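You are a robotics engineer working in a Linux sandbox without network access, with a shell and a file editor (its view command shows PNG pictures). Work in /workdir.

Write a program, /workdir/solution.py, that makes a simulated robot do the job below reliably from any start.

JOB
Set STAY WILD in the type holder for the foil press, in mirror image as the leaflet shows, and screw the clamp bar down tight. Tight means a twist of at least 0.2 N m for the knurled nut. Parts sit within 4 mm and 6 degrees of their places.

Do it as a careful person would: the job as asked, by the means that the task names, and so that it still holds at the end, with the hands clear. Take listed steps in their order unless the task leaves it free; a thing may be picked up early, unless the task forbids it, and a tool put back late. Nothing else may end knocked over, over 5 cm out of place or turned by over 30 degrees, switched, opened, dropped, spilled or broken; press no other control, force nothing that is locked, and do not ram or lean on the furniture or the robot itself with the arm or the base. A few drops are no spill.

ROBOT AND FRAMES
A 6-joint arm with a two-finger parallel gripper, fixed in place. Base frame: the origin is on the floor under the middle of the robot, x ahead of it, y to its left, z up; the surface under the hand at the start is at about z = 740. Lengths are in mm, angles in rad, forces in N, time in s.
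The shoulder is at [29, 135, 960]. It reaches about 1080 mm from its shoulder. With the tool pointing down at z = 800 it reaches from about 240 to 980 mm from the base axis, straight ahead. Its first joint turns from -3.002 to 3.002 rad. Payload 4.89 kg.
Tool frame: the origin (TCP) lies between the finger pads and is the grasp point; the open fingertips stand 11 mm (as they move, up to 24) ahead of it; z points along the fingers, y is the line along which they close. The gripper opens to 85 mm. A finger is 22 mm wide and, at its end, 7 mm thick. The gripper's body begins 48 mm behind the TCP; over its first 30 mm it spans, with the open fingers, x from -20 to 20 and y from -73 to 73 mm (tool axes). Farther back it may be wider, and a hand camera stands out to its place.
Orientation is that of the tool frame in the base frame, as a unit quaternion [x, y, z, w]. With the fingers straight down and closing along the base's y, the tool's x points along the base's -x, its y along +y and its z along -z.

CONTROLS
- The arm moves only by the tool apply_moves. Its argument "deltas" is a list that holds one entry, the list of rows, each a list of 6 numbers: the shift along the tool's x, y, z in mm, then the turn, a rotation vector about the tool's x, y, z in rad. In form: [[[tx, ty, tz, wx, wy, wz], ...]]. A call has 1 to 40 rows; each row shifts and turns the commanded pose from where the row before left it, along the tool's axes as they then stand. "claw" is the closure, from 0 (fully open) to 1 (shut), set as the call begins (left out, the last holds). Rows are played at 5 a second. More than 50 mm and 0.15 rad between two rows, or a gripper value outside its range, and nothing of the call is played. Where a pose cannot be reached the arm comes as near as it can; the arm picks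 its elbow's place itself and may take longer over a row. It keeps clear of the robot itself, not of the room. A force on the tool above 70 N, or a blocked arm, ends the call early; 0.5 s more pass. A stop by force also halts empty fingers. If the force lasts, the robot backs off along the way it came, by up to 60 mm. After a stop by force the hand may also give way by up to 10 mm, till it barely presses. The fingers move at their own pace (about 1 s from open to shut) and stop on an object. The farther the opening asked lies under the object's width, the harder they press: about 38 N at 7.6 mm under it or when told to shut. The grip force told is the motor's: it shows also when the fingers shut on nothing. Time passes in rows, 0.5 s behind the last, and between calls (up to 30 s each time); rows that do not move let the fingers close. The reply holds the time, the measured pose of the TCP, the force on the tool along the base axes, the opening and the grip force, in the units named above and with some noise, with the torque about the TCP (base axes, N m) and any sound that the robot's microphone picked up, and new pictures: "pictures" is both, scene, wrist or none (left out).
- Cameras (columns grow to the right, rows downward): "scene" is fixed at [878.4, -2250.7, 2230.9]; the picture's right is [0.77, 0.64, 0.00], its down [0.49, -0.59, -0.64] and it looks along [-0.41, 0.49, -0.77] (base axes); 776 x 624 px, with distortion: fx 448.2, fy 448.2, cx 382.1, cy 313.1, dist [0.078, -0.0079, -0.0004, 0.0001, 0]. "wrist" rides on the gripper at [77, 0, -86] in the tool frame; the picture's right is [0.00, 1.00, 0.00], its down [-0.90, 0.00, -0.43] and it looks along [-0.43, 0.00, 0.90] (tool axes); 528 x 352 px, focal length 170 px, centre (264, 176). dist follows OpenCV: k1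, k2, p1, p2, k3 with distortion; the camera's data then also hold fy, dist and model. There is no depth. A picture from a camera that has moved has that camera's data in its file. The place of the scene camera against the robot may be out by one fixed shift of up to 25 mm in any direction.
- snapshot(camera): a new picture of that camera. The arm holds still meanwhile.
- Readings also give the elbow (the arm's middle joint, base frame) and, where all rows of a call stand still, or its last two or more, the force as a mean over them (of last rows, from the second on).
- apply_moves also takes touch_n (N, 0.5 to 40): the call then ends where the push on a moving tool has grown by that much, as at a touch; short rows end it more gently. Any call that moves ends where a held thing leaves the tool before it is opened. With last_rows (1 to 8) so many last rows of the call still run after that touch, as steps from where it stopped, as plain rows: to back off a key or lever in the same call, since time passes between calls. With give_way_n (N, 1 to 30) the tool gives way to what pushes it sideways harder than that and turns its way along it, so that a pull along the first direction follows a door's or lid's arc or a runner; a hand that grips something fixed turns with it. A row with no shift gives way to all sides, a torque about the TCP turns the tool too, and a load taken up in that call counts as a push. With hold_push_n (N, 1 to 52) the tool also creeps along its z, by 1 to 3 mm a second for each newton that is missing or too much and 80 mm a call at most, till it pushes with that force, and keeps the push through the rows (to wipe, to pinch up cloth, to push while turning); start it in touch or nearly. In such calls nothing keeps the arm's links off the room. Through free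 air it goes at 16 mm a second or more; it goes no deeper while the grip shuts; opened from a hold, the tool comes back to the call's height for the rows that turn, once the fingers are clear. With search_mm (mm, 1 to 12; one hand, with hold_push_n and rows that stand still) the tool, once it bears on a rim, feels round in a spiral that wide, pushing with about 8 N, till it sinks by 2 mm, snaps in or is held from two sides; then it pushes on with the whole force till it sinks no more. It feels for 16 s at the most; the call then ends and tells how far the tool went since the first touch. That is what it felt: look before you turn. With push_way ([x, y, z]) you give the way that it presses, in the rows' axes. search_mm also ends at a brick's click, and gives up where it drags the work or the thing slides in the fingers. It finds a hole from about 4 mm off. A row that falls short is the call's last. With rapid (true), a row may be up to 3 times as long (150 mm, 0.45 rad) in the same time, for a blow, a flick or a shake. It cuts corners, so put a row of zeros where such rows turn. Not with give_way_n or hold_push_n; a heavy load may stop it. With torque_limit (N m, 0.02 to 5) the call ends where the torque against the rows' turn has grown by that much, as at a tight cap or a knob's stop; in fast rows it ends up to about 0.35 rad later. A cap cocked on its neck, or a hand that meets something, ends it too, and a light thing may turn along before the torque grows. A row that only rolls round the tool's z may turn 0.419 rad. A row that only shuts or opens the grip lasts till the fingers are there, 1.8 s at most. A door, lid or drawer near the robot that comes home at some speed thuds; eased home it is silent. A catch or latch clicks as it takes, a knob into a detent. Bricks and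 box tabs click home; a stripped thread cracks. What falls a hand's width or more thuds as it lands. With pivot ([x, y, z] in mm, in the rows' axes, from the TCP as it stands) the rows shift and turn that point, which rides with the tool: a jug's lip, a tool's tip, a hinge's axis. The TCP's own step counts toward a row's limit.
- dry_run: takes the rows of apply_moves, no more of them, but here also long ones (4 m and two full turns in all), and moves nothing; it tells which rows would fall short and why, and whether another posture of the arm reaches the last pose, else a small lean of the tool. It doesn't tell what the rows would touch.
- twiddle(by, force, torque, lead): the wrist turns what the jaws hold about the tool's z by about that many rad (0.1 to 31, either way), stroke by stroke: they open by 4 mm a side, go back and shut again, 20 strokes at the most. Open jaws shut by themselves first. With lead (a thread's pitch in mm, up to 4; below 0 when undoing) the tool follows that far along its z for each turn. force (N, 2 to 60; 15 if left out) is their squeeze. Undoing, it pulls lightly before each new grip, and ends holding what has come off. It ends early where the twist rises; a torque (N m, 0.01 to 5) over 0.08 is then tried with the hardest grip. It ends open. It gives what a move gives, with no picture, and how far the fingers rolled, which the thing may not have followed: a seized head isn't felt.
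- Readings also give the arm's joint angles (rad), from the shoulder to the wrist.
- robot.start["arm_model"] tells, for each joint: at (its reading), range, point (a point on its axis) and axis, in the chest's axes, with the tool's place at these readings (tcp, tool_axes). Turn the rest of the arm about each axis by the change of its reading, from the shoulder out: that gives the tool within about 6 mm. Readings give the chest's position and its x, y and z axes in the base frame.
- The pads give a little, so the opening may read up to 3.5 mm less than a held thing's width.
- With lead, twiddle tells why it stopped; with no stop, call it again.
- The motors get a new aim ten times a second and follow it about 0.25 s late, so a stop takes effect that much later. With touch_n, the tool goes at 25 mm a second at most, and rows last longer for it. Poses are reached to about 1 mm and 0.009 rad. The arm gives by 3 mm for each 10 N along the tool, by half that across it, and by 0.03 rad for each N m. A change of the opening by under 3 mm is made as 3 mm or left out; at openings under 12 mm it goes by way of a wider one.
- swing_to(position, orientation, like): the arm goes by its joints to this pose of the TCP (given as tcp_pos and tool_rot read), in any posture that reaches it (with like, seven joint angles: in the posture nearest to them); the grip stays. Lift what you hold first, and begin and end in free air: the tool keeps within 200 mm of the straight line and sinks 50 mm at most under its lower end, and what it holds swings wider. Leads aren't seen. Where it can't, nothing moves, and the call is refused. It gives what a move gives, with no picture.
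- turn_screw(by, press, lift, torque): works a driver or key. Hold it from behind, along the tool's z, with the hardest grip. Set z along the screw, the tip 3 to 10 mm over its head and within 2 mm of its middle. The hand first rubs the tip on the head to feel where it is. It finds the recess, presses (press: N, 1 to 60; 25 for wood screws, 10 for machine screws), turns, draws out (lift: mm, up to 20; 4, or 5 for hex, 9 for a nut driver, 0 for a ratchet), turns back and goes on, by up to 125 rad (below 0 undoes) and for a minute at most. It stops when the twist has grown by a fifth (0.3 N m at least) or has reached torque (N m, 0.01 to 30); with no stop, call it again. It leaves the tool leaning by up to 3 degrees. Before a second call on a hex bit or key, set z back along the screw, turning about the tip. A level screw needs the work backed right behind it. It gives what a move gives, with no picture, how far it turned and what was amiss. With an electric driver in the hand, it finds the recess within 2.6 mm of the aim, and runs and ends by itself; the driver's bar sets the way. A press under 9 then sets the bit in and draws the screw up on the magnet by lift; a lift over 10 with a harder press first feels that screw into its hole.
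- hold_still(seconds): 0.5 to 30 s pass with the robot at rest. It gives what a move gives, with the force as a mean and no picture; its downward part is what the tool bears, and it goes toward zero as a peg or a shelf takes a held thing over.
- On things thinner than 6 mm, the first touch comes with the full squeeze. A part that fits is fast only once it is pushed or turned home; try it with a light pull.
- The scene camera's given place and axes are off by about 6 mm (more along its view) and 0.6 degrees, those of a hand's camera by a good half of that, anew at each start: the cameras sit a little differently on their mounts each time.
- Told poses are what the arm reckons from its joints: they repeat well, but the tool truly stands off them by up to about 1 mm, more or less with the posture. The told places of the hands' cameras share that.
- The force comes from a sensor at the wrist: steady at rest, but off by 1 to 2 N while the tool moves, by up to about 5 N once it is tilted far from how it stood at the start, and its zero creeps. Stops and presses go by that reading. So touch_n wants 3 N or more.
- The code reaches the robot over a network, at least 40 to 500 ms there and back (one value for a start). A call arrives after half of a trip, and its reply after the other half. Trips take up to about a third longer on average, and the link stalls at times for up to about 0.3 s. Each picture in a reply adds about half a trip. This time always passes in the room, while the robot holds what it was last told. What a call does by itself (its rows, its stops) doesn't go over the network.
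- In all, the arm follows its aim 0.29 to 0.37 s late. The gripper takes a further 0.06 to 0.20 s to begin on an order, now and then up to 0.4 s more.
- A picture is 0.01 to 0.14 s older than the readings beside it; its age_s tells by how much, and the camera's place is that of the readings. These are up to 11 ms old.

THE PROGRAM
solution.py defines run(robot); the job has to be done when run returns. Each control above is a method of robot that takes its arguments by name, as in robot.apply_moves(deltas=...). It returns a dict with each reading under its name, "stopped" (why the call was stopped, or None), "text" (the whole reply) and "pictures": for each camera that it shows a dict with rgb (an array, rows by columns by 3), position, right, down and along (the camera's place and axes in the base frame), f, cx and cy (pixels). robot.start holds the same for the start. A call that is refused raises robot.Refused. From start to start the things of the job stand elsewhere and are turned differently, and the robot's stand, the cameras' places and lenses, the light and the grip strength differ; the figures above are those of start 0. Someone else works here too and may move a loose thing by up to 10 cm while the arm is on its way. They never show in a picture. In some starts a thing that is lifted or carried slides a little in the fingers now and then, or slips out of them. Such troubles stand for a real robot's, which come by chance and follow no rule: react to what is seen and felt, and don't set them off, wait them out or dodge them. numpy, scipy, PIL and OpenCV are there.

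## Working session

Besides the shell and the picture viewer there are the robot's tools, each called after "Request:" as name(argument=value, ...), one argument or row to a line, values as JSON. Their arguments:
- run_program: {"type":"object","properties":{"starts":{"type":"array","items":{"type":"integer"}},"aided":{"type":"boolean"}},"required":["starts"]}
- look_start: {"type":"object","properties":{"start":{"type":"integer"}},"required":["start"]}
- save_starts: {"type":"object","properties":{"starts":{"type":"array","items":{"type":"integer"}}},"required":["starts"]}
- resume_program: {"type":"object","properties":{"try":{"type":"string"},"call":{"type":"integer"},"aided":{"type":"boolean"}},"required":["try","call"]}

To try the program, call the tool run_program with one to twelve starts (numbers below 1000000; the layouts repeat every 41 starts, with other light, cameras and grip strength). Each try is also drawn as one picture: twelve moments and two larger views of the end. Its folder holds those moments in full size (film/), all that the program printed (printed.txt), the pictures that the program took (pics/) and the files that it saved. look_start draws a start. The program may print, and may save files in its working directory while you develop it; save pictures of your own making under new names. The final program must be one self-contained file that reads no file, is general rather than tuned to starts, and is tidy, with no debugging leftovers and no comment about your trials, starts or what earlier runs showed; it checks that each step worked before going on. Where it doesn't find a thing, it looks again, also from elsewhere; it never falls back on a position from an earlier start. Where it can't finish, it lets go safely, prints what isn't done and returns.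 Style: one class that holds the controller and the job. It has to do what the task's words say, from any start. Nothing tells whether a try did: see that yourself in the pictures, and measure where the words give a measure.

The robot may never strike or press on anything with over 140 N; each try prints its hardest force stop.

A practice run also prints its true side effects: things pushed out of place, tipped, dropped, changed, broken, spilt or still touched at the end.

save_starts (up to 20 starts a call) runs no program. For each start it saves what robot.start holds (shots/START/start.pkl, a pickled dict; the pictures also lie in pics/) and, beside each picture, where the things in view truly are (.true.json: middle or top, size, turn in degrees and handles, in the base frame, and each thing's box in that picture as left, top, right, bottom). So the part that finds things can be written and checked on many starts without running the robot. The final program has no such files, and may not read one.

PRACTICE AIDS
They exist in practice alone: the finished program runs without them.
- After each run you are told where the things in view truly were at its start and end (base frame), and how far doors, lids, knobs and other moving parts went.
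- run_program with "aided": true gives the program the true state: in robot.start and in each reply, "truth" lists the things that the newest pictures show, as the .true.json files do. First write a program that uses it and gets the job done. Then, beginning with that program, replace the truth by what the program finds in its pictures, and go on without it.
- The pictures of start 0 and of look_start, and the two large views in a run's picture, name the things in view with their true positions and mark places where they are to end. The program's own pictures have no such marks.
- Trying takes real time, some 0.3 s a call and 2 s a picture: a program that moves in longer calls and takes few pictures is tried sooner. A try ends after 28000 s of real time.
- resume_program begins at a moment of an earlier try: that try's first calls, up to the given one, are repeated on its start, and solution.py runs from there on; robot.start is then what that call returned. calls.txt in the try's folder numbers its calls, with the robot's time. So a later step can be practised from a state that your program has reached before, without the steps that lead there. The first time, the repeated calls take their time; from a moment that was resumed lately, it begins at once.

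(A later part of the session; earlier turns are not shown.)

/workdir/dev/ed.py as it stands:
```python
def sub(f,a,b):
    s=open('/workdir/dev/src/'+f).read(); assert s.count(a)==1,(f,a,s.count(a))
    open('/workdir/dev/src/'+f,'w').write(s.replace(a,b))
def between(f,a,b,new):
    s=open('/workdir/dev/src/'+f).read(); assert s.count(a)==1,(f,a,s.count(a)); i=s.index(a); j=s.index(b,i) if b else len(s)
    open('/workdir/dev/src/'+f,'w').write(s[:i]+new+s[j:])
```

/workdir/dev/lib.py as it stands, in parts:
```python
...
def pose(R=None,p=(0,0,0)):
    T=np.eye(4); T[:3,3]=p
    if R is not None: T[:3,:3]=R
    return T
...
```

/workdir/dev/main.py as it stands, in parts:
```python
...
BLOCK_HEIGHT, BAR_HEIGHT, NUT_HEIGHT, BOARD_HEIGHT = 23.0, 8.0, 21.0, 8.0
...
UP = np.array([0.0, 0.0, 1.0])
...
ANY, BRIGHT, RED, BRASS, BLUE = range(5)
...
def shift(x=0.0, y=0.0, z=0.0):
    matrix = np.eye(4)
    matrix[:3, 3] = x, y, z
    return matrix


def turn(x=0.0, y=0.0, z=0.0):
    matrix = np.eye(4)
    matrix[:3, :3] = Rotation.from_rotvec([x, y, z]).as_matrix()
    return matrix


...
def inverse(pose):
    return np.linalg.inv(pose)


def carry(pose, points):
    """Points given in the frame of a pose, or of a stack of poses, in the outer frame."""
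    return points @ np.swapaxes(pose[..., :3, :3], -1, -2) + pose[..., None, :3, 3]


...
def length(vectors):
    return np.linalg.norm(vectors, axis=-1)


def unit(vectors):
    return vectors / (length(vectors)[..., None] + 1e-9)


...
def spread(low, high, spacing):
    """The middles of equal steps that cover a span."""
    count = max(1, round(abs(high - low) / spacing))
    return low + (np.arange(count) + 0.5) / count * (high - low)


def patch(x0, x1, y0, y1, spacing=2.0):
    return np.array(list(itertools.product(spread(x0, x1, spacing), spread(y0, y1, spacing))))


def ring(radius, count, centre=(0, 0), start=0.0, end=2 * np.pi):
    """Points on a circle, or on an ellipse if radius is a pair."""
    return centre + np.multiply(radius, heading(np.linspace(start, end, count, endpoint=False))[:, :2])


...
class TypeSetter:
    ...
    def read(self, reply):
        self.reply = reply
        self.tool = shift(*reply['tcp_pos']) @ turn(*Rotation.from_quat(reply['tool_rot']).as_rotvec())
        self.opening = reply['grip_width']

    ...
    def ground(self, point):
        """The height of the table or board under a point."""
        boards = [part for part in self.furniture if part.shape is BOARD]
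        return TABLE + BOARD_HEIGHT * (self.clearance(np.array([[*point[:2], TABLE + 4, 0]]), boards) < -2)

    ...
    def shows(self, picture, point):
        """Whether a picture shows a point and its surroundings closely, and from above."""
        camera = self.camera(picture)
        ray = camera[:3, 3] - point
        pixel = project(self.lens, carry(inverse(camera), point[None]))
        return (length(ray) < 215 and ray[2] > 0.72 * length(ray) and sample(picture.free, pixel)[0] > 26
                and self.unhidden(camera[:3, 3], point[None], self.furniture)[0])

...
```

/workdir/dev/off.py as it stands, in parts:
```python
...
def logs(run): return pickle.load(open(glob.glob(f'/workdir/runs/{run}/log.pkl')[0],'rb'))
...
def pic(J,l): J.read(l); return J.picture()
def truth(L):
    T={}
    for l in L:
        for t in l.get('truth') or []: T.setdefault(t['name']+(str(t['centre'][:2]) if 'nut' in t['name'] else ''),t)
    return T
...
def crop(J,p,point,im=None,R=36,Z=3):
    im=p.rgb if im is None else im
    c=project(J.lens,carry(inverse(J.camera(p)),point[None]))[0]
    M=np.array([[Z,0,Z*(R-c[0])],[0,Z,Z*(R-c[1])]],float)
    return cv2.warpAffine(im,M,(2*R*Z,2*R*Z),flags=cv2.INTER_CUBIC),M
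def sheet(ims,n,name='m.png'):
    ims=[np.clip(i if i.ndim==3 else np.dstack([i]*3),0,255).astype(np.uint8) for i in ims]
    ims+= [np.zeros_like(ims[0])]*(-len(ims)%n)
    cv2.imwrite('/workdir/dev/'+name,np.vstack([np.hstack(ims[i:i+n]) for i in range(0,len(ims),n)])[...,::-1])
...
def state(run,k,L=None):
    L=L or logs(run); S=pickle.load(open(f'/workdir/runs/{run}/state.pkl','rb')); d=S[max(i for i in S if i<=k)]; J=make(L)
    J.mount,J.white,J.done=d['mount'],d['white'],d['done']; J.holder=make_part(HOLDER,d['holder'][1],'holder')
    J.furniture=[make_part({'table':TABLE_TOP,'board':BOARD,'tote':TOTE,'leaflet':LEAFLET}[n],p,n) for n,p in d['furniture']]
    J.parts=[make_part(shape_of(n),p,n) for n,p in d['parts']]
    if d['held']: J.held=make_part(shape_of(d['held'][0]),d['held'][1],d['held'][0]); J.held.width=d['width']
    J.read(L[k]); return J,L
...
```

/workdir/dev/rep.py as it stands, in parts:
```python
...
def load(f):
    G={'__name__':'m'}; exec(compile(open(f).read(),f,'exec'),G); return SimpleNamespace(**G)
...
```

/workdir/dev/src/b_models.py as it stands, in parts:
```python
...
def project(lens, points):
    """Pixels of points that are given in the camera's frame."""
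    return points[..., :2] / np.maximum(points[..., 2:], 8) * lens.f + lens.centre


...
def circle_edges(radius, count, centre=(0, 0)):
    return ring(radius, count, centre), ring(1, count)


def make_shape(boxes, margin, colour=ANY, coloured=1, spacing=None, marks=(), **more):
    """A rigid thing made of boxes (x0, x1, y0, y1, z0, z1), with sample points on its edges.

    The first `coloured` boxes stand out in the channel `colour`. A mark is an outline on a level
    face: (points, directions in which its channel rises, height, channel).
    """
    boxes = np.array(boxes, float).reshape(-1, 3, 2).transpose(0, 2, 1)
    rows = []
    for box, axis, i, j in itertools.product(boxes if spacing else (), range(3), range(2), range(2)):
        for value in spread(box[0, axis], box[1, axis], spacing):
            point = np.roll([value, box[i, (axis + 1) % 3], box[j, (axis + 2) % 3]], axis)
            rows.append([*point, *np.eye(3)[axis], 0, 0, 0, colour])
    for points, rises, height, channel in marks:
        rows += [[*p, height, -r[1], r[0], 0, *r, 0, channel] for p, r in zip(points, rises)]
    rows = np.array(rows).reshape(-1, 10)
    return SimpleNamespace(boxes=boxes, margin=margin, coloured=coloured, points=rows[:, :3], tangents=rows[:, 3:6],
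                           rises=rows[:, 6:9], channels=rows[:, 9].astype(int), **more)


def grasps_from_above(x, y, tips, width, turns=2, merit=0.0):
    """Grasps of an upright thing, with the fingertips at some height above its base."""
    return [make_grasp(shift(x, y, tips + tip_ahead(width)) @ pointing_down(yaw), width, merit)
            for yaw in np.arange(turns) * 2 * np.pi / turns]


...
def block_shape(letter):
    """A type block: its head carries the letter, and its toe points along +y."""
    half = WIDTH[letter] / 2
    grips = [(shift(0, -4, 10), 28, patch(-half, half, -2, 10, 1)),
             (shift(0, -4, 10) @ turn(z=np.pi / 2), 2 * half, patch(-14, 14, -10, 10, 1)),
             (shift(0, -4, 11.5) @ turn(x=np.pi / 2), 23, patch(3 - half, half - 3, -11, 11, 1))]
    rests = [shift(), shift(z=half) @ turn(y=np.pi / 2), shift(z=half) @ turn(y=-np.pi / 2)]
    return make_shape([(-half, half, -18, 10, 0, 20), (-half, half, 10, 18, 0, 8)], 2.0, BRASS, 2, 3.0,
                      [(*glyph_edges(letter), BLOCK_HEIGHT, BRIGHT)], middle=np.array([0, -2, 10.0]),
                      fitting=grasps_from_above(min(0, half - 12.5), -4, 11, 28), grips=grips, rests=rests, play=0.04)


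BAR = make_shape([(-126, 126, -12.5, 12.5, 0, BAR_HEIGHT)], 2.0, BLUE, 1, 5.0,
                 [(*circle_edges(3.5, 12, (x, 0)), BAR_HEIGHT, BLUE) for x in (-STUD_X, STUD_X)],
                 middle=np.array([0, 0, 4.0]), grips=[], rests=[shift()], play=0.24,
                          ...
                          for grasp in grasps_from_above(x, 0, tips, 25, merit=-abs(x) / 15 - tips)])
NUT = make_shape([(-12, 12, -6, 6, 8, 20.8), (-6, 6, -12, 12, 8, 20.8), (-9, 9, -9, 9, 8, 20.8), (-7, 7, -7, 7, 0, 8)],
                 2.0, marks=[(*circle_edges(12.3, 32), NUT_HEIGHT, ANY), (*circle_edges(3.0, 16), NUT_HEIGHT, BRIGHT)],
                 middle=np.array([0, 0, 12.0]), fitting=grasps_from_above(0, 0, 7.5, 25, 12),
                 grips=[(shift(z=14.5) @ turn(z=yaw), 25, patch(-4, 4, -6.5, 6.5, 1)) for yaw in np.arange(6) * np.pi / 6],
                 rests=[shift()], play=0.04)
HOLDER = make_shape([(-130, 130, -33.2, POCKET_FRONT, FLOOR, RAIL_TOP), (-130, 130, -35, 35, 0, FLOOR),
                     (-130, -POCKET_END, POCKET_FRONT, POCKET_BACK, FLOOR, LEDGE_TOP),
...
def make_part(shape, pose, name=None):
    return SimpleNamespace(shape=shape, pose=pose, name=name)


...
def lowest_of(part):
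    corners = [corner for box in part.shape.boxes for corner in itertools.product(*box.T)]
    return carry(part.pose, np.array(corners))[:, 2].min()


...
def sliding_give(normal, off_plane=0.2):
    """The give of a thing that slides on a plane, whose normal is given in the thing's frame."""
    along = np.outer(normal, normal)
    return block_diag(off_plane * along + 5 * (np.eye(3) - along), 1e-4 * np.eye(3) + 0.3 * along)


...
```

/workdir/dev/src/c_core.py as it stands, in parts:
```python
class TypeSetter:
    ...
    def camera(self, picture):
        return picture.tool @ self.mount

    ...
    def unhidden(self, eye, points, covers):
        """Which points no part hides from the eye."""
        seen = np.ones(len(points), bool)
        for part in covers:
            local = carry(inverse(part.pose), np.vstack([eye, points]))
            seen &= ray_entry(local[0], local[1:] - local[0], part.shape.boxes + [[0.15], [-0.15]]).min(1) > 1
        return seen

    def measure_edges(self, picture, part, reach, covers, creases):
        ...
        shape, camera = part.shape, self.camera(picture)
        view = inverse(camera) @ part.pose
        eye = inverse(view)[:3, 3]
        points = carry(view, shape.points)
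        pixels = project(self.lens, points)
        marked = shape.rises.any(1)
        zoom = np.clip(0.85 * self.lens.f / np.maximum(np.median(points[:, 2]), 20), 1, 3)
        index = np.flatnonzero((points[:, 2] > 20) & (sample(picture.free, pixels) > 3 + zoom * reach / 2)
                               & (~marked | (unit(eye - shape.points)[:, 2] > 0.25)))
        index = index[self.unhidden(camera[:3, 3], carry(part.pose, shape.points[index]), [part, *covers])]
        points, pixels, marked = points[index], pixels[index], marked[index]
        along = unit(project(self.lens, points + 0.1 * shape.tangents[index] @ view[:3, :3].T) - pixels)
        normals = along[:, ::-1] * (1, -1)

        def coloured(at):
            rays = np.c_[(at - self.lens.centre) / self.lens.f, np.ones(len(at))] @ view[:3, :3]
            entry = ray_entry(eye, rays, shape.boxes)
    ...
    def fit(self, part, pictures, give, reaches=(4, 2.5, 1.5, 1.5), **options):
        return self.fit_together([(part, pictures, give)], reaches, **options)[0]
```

View /workdir/dev/m.png

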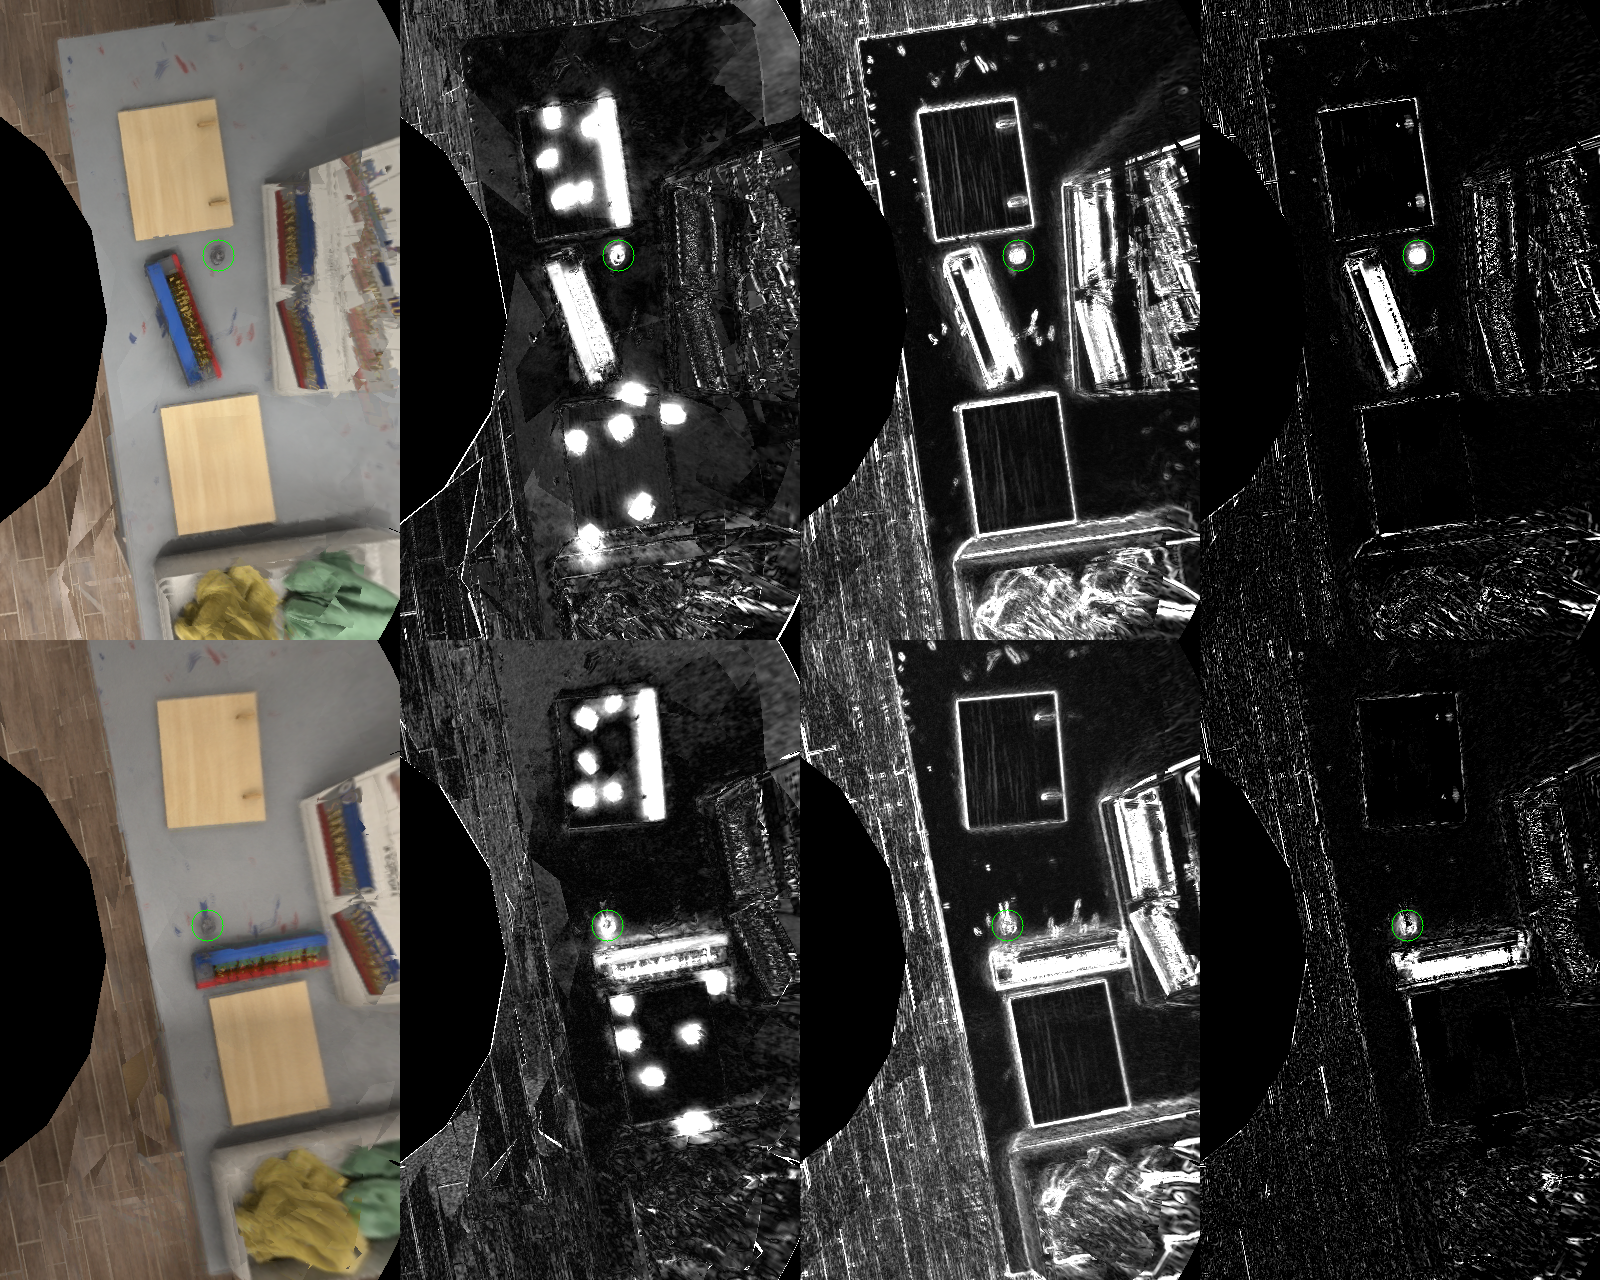

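```bash
cd /workdir/dev; cp -r src src014; cat > e1.py <<'E'
from ed import *
between('b_models.py','def make_shape(','def grasps_from_above','''def make_shape(boxes, margin, colour=ANY, coloured=1, spacing=None, marks=(), flanks=(), **more):
    """A rigid thing made of boxes (x0, x1, y0, y1, z0, z1), with sample points on its edges.

    The first `coloured` boxes stand out in the channel `colour`. A mark is an outline on a level face:
    (points, directions in which its channel rises, height, 1 on top or -1 underneath, channel).
    A flank is a ring (radius, height) on a round side, which shows where it is seen edge-on.
    """
    boxes = np.array(boxes, float).reshape(-1, 3, 2).transpose(0, 2, 1)
    rows = []
    for box, axis, i, j in itertools.product(boxes if spacing else (), range(3), range(2), range(2)):
        for value in spread(box[0, axis], box[1, axis], spacing):
            point = np.roll([value, box[i, (axis + 1) % 3], box[j, (axis + 2) % 3]], axis)
            rows.append([*point, *np.eye(3)[axis], 0, 0, 0, 0, colour])
    for points, rises, height, face, channel in marks:
        rows += [[*p, height, -r[1], r[0], 0, *r, 0, face, channel] for p, r in zip(points, rises)]
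    for radius, height in flanks:
        rows += [[*radius * r, height, *UP, *r, 0, 0, ANY] for r in ring(1, 24)]
    rows = np.array(rows).reshape(-1, 11)
    return SimpleNamespace(boxes=boxes, margin=margin, coloured=coloured, points=rows[:, :3], tangents=rows[:, 3:6],
                           rises=rows[:, 6:9], faces=rows[:, 9], channels=rows[:, 10].astype(int), **more)


def facing(shape, eye):
    """Which of a shape's edge points are turned so that they can show to an eye in the shape's frame."""
    sight = unit(eye - shape.points)
    edge_on = (np.abs((sight * shape.rises).sum(1)) < 0.13) & (np.abs(sight[:, 2]) < 0.75)
    return ~shape.rises.any(1) | np.where(shape.faces, shape.faces * sight[:, 2] > 0.25, edge_on)


''')
sub('b_models.py',"BLOCK_HEIGHT, BRIGHT)], middle","BLOCK_HEIGHT, 1, BRIGHT)], middle")
sub('b_models.py',"BAR_HEIGHT, BLUE) for x","BAR_HEIGHT, 1, BLUE) for x")
between('b_models.py','NUT = make_shape','HOLDER = ','''NUT = make_shape([(-x, x, -y, y, 8, 20.8) for x, y in ring(12.3, 5, start=0.22, end=1.64)] + [(-6, 6, -6, 6, 0.2, 8)], 2.5,
                 marks=[(*circle_edges(12.3, 32), NUT_HEIGHT, 1, ANY), (*circle_edges(3.0, 16), NUT_HEIGHT, 1, BRIGHT),
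                        (*circle_edges(12.3, 32), 7.8, -1, ANY), (*circle_edges(7.7, 20), 0, -1, ANY),
                        (*circle_edges(3.0, 16), 0, -1, BRIGHT)],
                 flanks=[(12.3, z) for z in spread(8, 21, 2.5)] + [(8, z) for z in spread(0, 8, 2.5)],
                 middle=np.array([0, 0, 12.0]), fitting=grasps_from_above(0, 0, 7.5, 25, 12), play=0.04,
                 grips=[(shift(z=14.5) @ turn(z=yaw), 25, patch(-4, 4, -6.5, 6.5, 1))
                        for yaw in np.arange(6) * np.pi / 6],
                 rests=[shift()] + [shift(z=12.3) @ turn(y=np.pi / 2) @ turn(z=yaw) for yaw in np.arange(12) * np.pi / 6])
''')
sub('c_core.py',"""& (~marked | (unit(eye - shape.points)[:, 2] > 0.25)))""","""& facing(shape, eye))""")
E
python e1.py; cat > t25.py <<'E'
from off import *
D=pickle.load(open('tumbled.pkl','rb'))
def hyp(c,ground):
    out=[]
    for tilt,n in ((0,1),(1.07,12),(np.pi/2,12),(np.pi,1)):
        for y in np.arange(n)*2*np.pi/n:
            p=make_part(NUT,turn(z=y)@turn(y=tilt)@shift(*-NUT.middle)); p.pose=shift(c[0],c[1],ground-lowest_of(p))@p.pose; p.tilt=tilt; out.append(p)
    return out
ims=[]; rng=np.random.default_rng(0)
for s,ks in ((4,(301,302,328,329,335)),(4,(344,345,346)),(4,(416,417,418)),(15,(261,314,329)),(15,(377,378,379)),(15,(518,539,464)),(15,(710,721,787))):
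    J,L=state(f'014_start{s}',ks[0]); P=[pic(J,L[k]) for k in ks if L[k].get('pictures')]
    d=min([d for d in D if d[0]==s],key=lambda d:abs(d[1]-ks[-1])); c=d[2]; P=[p for p in P if J.shows(p,c)]
    t=time.time(); F=[]
    for g in hyp(c+np.r_[rng.normal(0,2,2),0],J.ground(c)):
        f=J.fit(g,P,sliding_give(g.pose[2,:3],1),(6,4,2.5,1.5)); f.tilt=g.tilt; F.append(f)
    best={round(t_,2):max((f for f in F if f.tilt==t_),key=lambda f:f.support) for t_ in {f.tilt for f in F}}
    b=max(F,key=lambda f:f.support)
    print(s,ks,len(P),c,d[3],{k:(round(f.support,2),int(f.count)) for k,f in sorted(best.items())},carry(b.pose,np.array([[0,0,10.5]]))[0],'%.1fs'%(time.time()-t))
    for p in P[:3]:
        im,M=crop(J,p,c,R=26,Z=4); im=np.clip(im*1.3,0,255).astype(np.uint8); view=inverse(J.camera(p))@b.pose
        ok=facing(NUT,inverse(view)[:3,3])&J.unhidden(J.camera(p)[:3,3],carry(b.pose,NUT.points),[b])
        for q in project(J.lens,carry(view,NUT.points[ok])): cv2.circle(im,tuple(np.round(M@np.r_[q,1]).astype(int).tolist()),1,(0,255,0),-1)
        ims.append(im)
sheet(ims,6)
E
python t25.py
```

```text
4 (301, 302, 328, 329, 335) 3 [605. 513. 750.] 180 {0: (np.float64(0.3), 171), 1.07: (np.float64(0.35), 142), 1.57: (np.float64(0.37), 177), 3.14: (np.float64(0.54), 207)} [603.89 512.26 749.07] 0.2s
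4 (344, 345, 346) 2 [632. 411. 758.] 180 {0: (np.float64(0.31), 96), 1.07: (np.float64(0.45), 81), 1.57: (np.float64(0.42), 81), 3.14: (np.float64(0.62), 136)} [631.62 409.74 756.99] 0.2s
4 (416, 417, 418) 3 [609. 406. 758.] 180 {0: (np.float64(0.39), 144), 1.07: (np.float64(0.47), 98), 1.57: (np.float64(0.38), 118), 3.14: (np.float64(0.62), 203)} [607.95 405.96 757.55] 0.2s
15 (261, 314, 329) 3 [517. 553. 752.] 61 {0: (np.float64(0.18), 144), 1.07: (np.float64(0.5), 175), 1.57: (np.float64(0.3), 99), 3.14: (np.float64(0.21), 204)} [517.43 553.34 751.96] 0.2s
15 (377, 378, 379) 3 [517. 553. 752.] 61 {0: (np.float64(0.2), 144), 1.07: (np.float64(0.45), 139), 1.57: (np.float64(0.27), 140), 3.14: (np.float64(0.27), 203)} [517.29 553.2  751.39] 0.2s
15 (518, 539, 464) 3 [517. 553. 752.] 61 {0: (np.float64(0.19), 144), 1.07: (np.float64(0.51), 164), 1.57: (np.float64(0.3), 70), 3.14: (np.float64(0.22), 201)} [516.7  553.07 752.24] 0.2s
15 (710, 721, 787) 3 [517. 553. 752.] 61 {0: (np.float64(0.19), 144), 1.07: (np.float64(0.59), 153), 1.57: (np.float64(0.29), 137), 3.14: (np.float64(0.19), 202)} [517.37 553.55 751.8 ] 0.2s
```

View /workdir/dev/m.png

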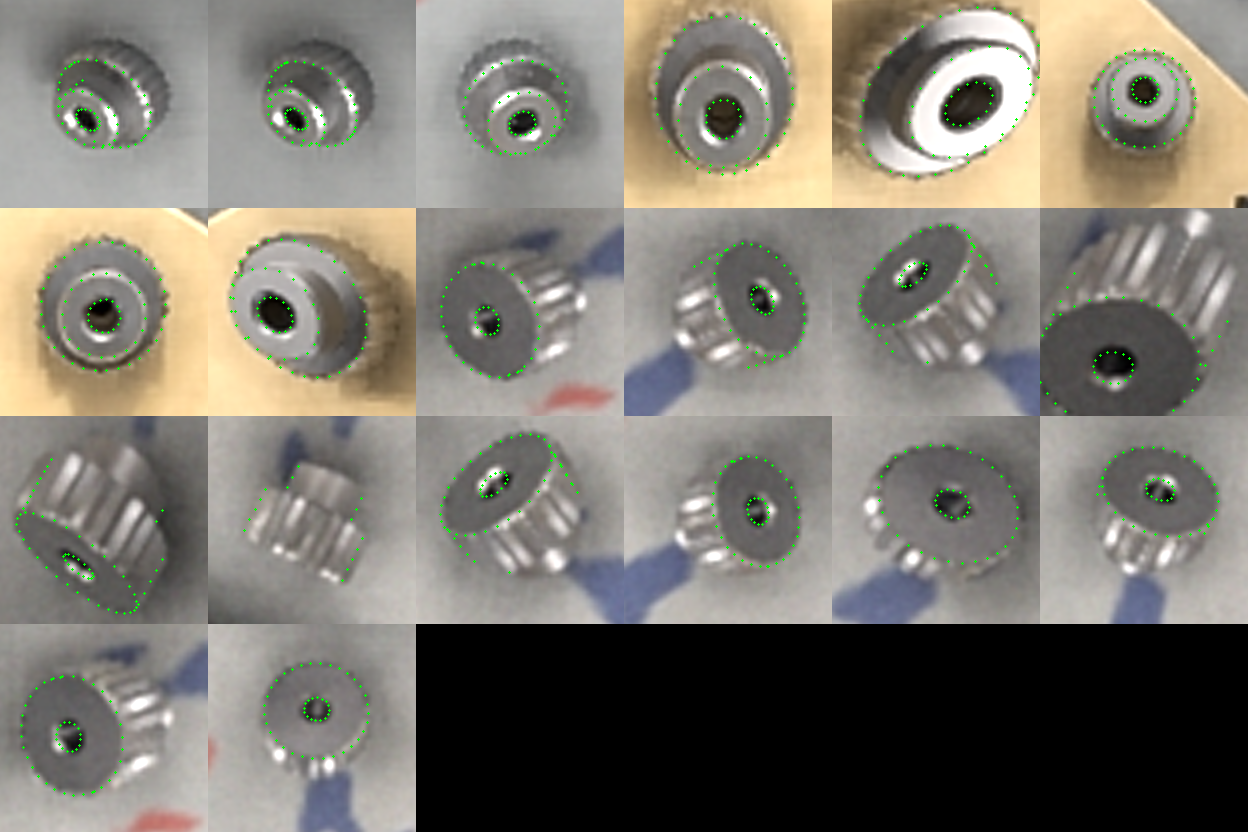

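```bash
cd /workdir/dev; cat > t26.py <<'E'
from off import *
for run in ['013_start19','013_start13','013_start8']+[f'014_start{s}' for s in (0,3,4,6,9,10,15,16,18,20,23,27)]:
    L=logs(run); lines=open(f'/workdir/runs/{run}/out.txt').read().split('\n')
    H=truth(L)['type holder']; Hp=shift(*H['centre'][:2],740)@turn(z=np.radians(H['yaw']))
    for l in lines:
        if 'slipped' in l:
            k=int(l.split()[0]); name=l.split('MISHAP ')[1].split(' the part')[0]
            kc=max(i for i in range(k) if L[i]['args'].get('claw')==1.0)
            def near(i,c):
                T=[t for t in L[i].get('truth') or [] if any(w in t['name'] for w in ('nut','block','clamp bar')) and 'board' not in t['name']]
                return min(T,key=lambda t:length(np.array(t['centre'])-c)) if T else None
            t0=near(kc,np.array(L[kc]['tcp_pos']))
            after=None
            for i in range(k+1,min(k+18,len(L))):
                T=[t for t in L[i].get('truth') or [] if t['name']==t0['name']]
                if 'nut' in name: T=sorted(T,key=lambda t:length(np.array(t['centre'])-L[k]['tcp_pos']))[:1] 
                if T and length(np.array(T[0]['centre'])-L[k]['tcp_pos'])<150: after=T[0]; break
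            loc=lambda c:carry(inverse(Hp),np.array([c],float))[0].round()
            print(run,k,name,'call',k-kc,'dt %.1f'%(L[k]['t']-L[kc]['t']),'from',loc(t0['centre']),'tool',loc(L[k]['tcp_pos']),'->',after and (loc(after['centre']),after['tilt']), '|',(L[k]['stopped'] or '')[:50])
E
python t26.py
```

```text
013_start19 108 * call 2 dt 5.4 from [-324.   47.   20.] tool [-167.   19.   90.] -> (array([-272.,   40.,   20.]), 0) | stopped in row 5: the held thing left the tool; th
013_start13 180 L call 1 dt 1.8 from [ -50. -239.   20.] tool [ -53. -243.   82.] -> (array([ -50., -240.,   20.]), 0) | stopped in row 6: the held thing left the tool; th
013_start13 203 L call 1 dt 1.6 from [ -50. -238.   20.] tool [ -54. -242.   79.] -> (array([ -50., -238.,   20.]), 0) | stopped in row 5: the held thing left the tool; th
013_start13 242 D call 5 dt 15.0 from [-100.  183.   20.] tool [-74. 164.  81.] -> (array([-109.,  119.,   10.]), 90) | stopped in row 7: the held thing left the tool; th
014_start3 61 S call 1 dt 1.6 from [   3. -191.   18.] tool [ -15. -183.   75.] -> (array([   2., -188.,   17.]), 90) | stopped in row 5: the held thing left the tool; th
014_start3 144 * call 2 dt 5.5 from [ 114. -408.   20.] tool [  44. -164.   87.] -> (array([  62., -213.,   20.]), 0) | stopped in row 11: the held thing left the tool; t
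014_start3 230 bar call 1 dt 2.0 from [-164.  262.   20.] tool [-163.  263.   80.] -> (array([-166.,  262.,   20.]), 0) | stopped in row 7: the held thing left the tool; th
014_start4 262 first nut call 2 dt 4.0 from [-234.  -87.   19.] tool [ -8. -16.  89.] -> (array([113.,  21.,  76.]), 1) | stopped in row 6: the held thing left the tool; th
014_start15 51 S call 2 dt 4.3 from [ -43. -157.   20.] tool [ 39. -63.  87.] -> (array([  -2., -109.,   20.]), 0) | stopped in row 6: the held thing left the tool; th
014_start15 210 first nut call 2 dt 4.5 from [ 33. 342.  19.] tool [ 93. 102.  92.] -> (array([87., 85., 12.]), 61) | stopped in row 7: the held thing left the tool; th
014_start18 77 S call 2 dt 6.5 from [ 115. -166.   20.] tool [100. -79.  87.] -> (array([105., -69.,   9.]), 90) | stopped in row 15: the held thing left the tool; t
014_start18 122 T call 1 dt 1.8 from [-232.  338.   20.] tool [-236.  337.   82.] -> (array([-233.,  339.,   20.]), 0) | stopped in row 6: the held thing left the tool; th
014_start18 175 * call 1 dt 1.8 from [201. -63.  13.] tool [218. -49.  67.] -> (array([201., -63.,  12.]), 90) | stopped in row 5: the held thing left the tool; th
014_start18 198 * call 1 dt 1.8 from [200. -63.  13.] tool [218. -47.  67.] -> (array([207., -54.,  12.]), 90) | stopped in row 6: the held thing left the tool; th
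014_start18 286 D call 2 dt 4.6 from [ 201. -150.   20.] tool [ 88. -94.  86.] -> (array([ 162., -130.,   20.]), 0) | stopped in row 4: the held thing left the tool; th
014_start18 318 bar call 1 dt 2.3 from [-267.  165.   20.] tool [-268.  165.   80.] -> (array([-267.,  166.,   20.]), 0) | stopped in row 7: the held thing left the tool; th
```

```bash
cd /workdir/runs; grep -n -B22 -A12 "does not go into" 014_start4/out.txt | cut -c1-170; grep -h MISHAP 014_start*/out.txt | grep -v slipped | cut -c13-90 | sort | uniq -c | sort -rn | head -30
```

```text
63- 118  373.4 put down True [196.14 741.35 748.  ] 52.26
64- 119  376.0 hold Y [0.8  0.8  0.81] 61 slid [-0.06 -0.   -0.07 -0.    0.   -0.  ]
65- 121  380.7 touched down [0.36 0.06 0.41]
66- 127  398.1 confirm Y 0.84 0.81 80 [ 0.16 -0.44 -0.03 -0.   -0.   -0.  ]
67- 128  401.4 confirm Y 0.83 0.78 78 [-0.04  0.07 -0.04 -0.   -0.    0.  ]
68- 129  403.2 closed 27.9 39.4 [ 0.25  0.02 -0.52 -0.   -0.    0.01]
69- 131  410.2 hold Y [0.59 0.59 0.1 ] 48 slid [-0.04 -0.06  0.17  0.   -0.   -0.  ]
70- 131  410.2 holder 0.87 86 [-0.82 -0.25  0.   -0.   -0.   -0.  ]
71- 133  415.2 down [-2.72 -0.82  6.53] [0.1, 0.0, -1.3]
72- 134  416.4 hold Y [0.74 0.74 0.2 ] 46 slid [ 0.04 -0.07  0.46  0.   -0.   -0.  ]
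73- 136  419.2 down [-2.8   0.43  4.13] [0.9, 0.2, -1.6]
74- 137  420.4 hold Y [0.72 0.72 0.18] 46 slid [ 0.02 -0.09  0.49  0.   -0.    0.  ]
75- 139  422.9 down [-2.94  0.45  5.7 ] [2.1, 2.3, -1.8]
76- 140  424.1 hold Y [0.75 0.75 0.17] 46 slid [ 0.01 -0.09  0.47  0.   -0.    0.  ]
77- 142  426.5 down [-2.84  0.36  6.99] [0.2, 0.0, -0.9]
78- 143  427.7 hold Y [0.74 0.73 0.17] 46 slid [ 0.02 -0.1   0.46  0.   -0.    0.  ]
79- 145  430.0 down [-2.7   2.78  9.52] [0.2, -0.5, 0.2]
80- 146  431.2 hold Y [0.74 0.74 0.17] 46 slid [ 0.06 -0.08  0.47  0.   -0.   -0.  ]
81- 148  433.9 down [-3.52  2.24  9.52] [0.4, -0.2, 0.3]
82- 149  435.1 hold Y [0.7  0.7  0.15] 46 slid [ 0.06 -0.08  0.56  0.   -0.   -0.  ]
83- 151  437.8 down [-4.26  0.51  8.53] [1.0, 0.9, 0.3]
84- 152  439.0 hold Y [0.69 0.69 0.16] 46 slid [ 0.06 -0.09  0.58  0.   -0.   -0.  ]
85: 153  440.0 MISHAP Y the block does not go into the holder [455.1 551.6 798.7]
86- 155  443.2 put down True [574.37 359.28 748.  ] 0.11
87- 156  446.1 hold Y [0.71 0.71 0.16] 46 slid [ 0.07 -0.05  0.68  0.   -0.   -0.  ]
88- 158  451.1 touched down [ 0.17  0.7  -0.18]
89- 164  469.2 confirm Y 0.84 0.79 80 [ 0.34  0.12 -0.02 -0.    0.    0.01]
90- 165  472.4 confirm Y 0.87 0.83 77 [ 0.42  0.08 -0.03 -0.    0.   -0.  ]
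91- 166  474.1 closed 27.9 39.0 [-0.85  0.   -0.16  0.   -0.    0.  ]
92- 168  479.3 hold Y [0.75 0.75 0.13] 50 slid [-0.13  0.02 -0.05 -0.    0.   -0.  ]
93- 168  479.3 holder 0.89 77 [-0.35  0.42  0.01 -0.   -0.    0.  ]
94- 170  484.8 down [-3.92 -0.6   0.57] [0.5, -0.1, 0.1]
95- 171  487.1 packed [-0.18 -0.91  0.47] True
96- 173  490.8 placed Y 0.84 0.86 72 [-0.21 -0.27  0.57 -0.    0.    0.  ]
97- 174  496.1 confirm * 0.8 0.74 77 [-0.56 -0.07 -0.02 -0.    0.   -0.  ]
      1 MISHAP second nut the part is not where it was [624.2 403.7 778.1]
      1 MISHAP second nut the part does not sit in the fingers as it should [503.3 426
      1 MISHAP second nut the part does not sit in the fingers as it should [502.6 427
      1 MISHAP second nut the part does not go onto the studs [468.5 617.5 832. ]
      1 MISHAP second nut the part does not go onto the studs [468.  617.1 831.8]
      1 MISHAP second nut the part does not go onto the studs [467.1 615.6 834.5]
      1 MISHAP second nut the part does not go onto the studs [465.  618.6 831.5]
      1 MISHAP second nut the part does not go onto the studs [464.9 618.1 833.3]
      1 MISHAP second nut the part does not go onto the studs [464.1 618.1 831.9]
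      1 MISHAP second nut the part does not go onto the studs [463.7 618.2 831.1]
      1 MISHAP second nut the part does not go onto the studs [463.6 619.3 831.6]
      1 MISHAP second nut the part does not go onto the studs [463.5 618.3 832.7]
      1 MISHAP second nut the part does not go onto the studs [463.5 617.6 831.5]
      1 MISHAP second nut the part does not go onto the studs [463.  619.1 831.8]
      1 MISHAP second nut the part does not go onto the studs [463.  618.3 832.9]
      1 MISHAP second nut the part does not go onto the studs [462.9 616.6 831.5]
      1 MISHAP second nut the part does not go onto the studs [462.8 618.  833.6]
      1 MISHAP second nut the part does not go onto the studs [462.7 616.1 831.2]
      1 MISHAP second nut the part does not go onto the studs [462.5 618.  832. ]
      1 MISHAP second nut the part does not go onto the studs [462.3 618.6 832.3]
      1 MISHAP second nut the part does not go onto the studs [462.  617.5 831.9]
      1 MISHAP second nut the part does not go onto the studs [461.8 616.9 832.8]
      1 MISHAP second nut the part does not go onto the studs [461.2 614.7 830.7]
      1 MISHAP second nut the nut came off the stud [502.6 426.5 806.5]
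      1 MISHAP bar the fingers met something on their way to the part [744.5 391.7 782
      1 MISHAP Y the part is not where it was [304.2 769.1 823.5]
      1 MISHAP Y the block does not go into the holder [455.1 551.6 798.7]
```

```bash
cd /workdir/runs; grep -h " down " 014_start*/out.txt | grep -v touched | grep -v "put down" | sed 's/.*down \[//; s/\].*//' | awk '{h=$3; b=(h<1.5)?"<1.5":(h<3)?"<3":(h<8)?"<8":(h<13)?"<13":">13"; n[b]++} END{for(k in n) print k,n[k]}'; grep -h " placed " 014_start*/out.txt | grep -v bar | python3 -c "
import sys,re,numpy as np
A=np.array([[float(x) for x in re.findall(r'-?\d+\.?\d*(?:e-?\d+)?',l.split('placed')[1][2:])] for l in sys.stdin]); np.set_printoptions(precision=2,suppress=True)
print(len(A)); print(np.percentile(A,[0,5,50,95,100],axis=0))"
```

```text
<3 4
<13 3
<1.5 104
<8 7
108
[[  0.59   0.51  63.    -2.71  -1.07  -1.5   -0.01  -0.01  -0.06]
 [  0.62   0.6   66.35  -1.78  -0.83  -0.58  -0.01   0.    -0.03]
 [  0.74   0.76  83.    -0.33  -0.26   0.58   0.     0.    -0.  ]
 [  0.86   0.89 113.     0.64   0.21   1.67   0.01   0.01   0.02]
 [  0.87   0.92 132.     1.29   0.45   2.45   0.01   0.01   0.04]]
```

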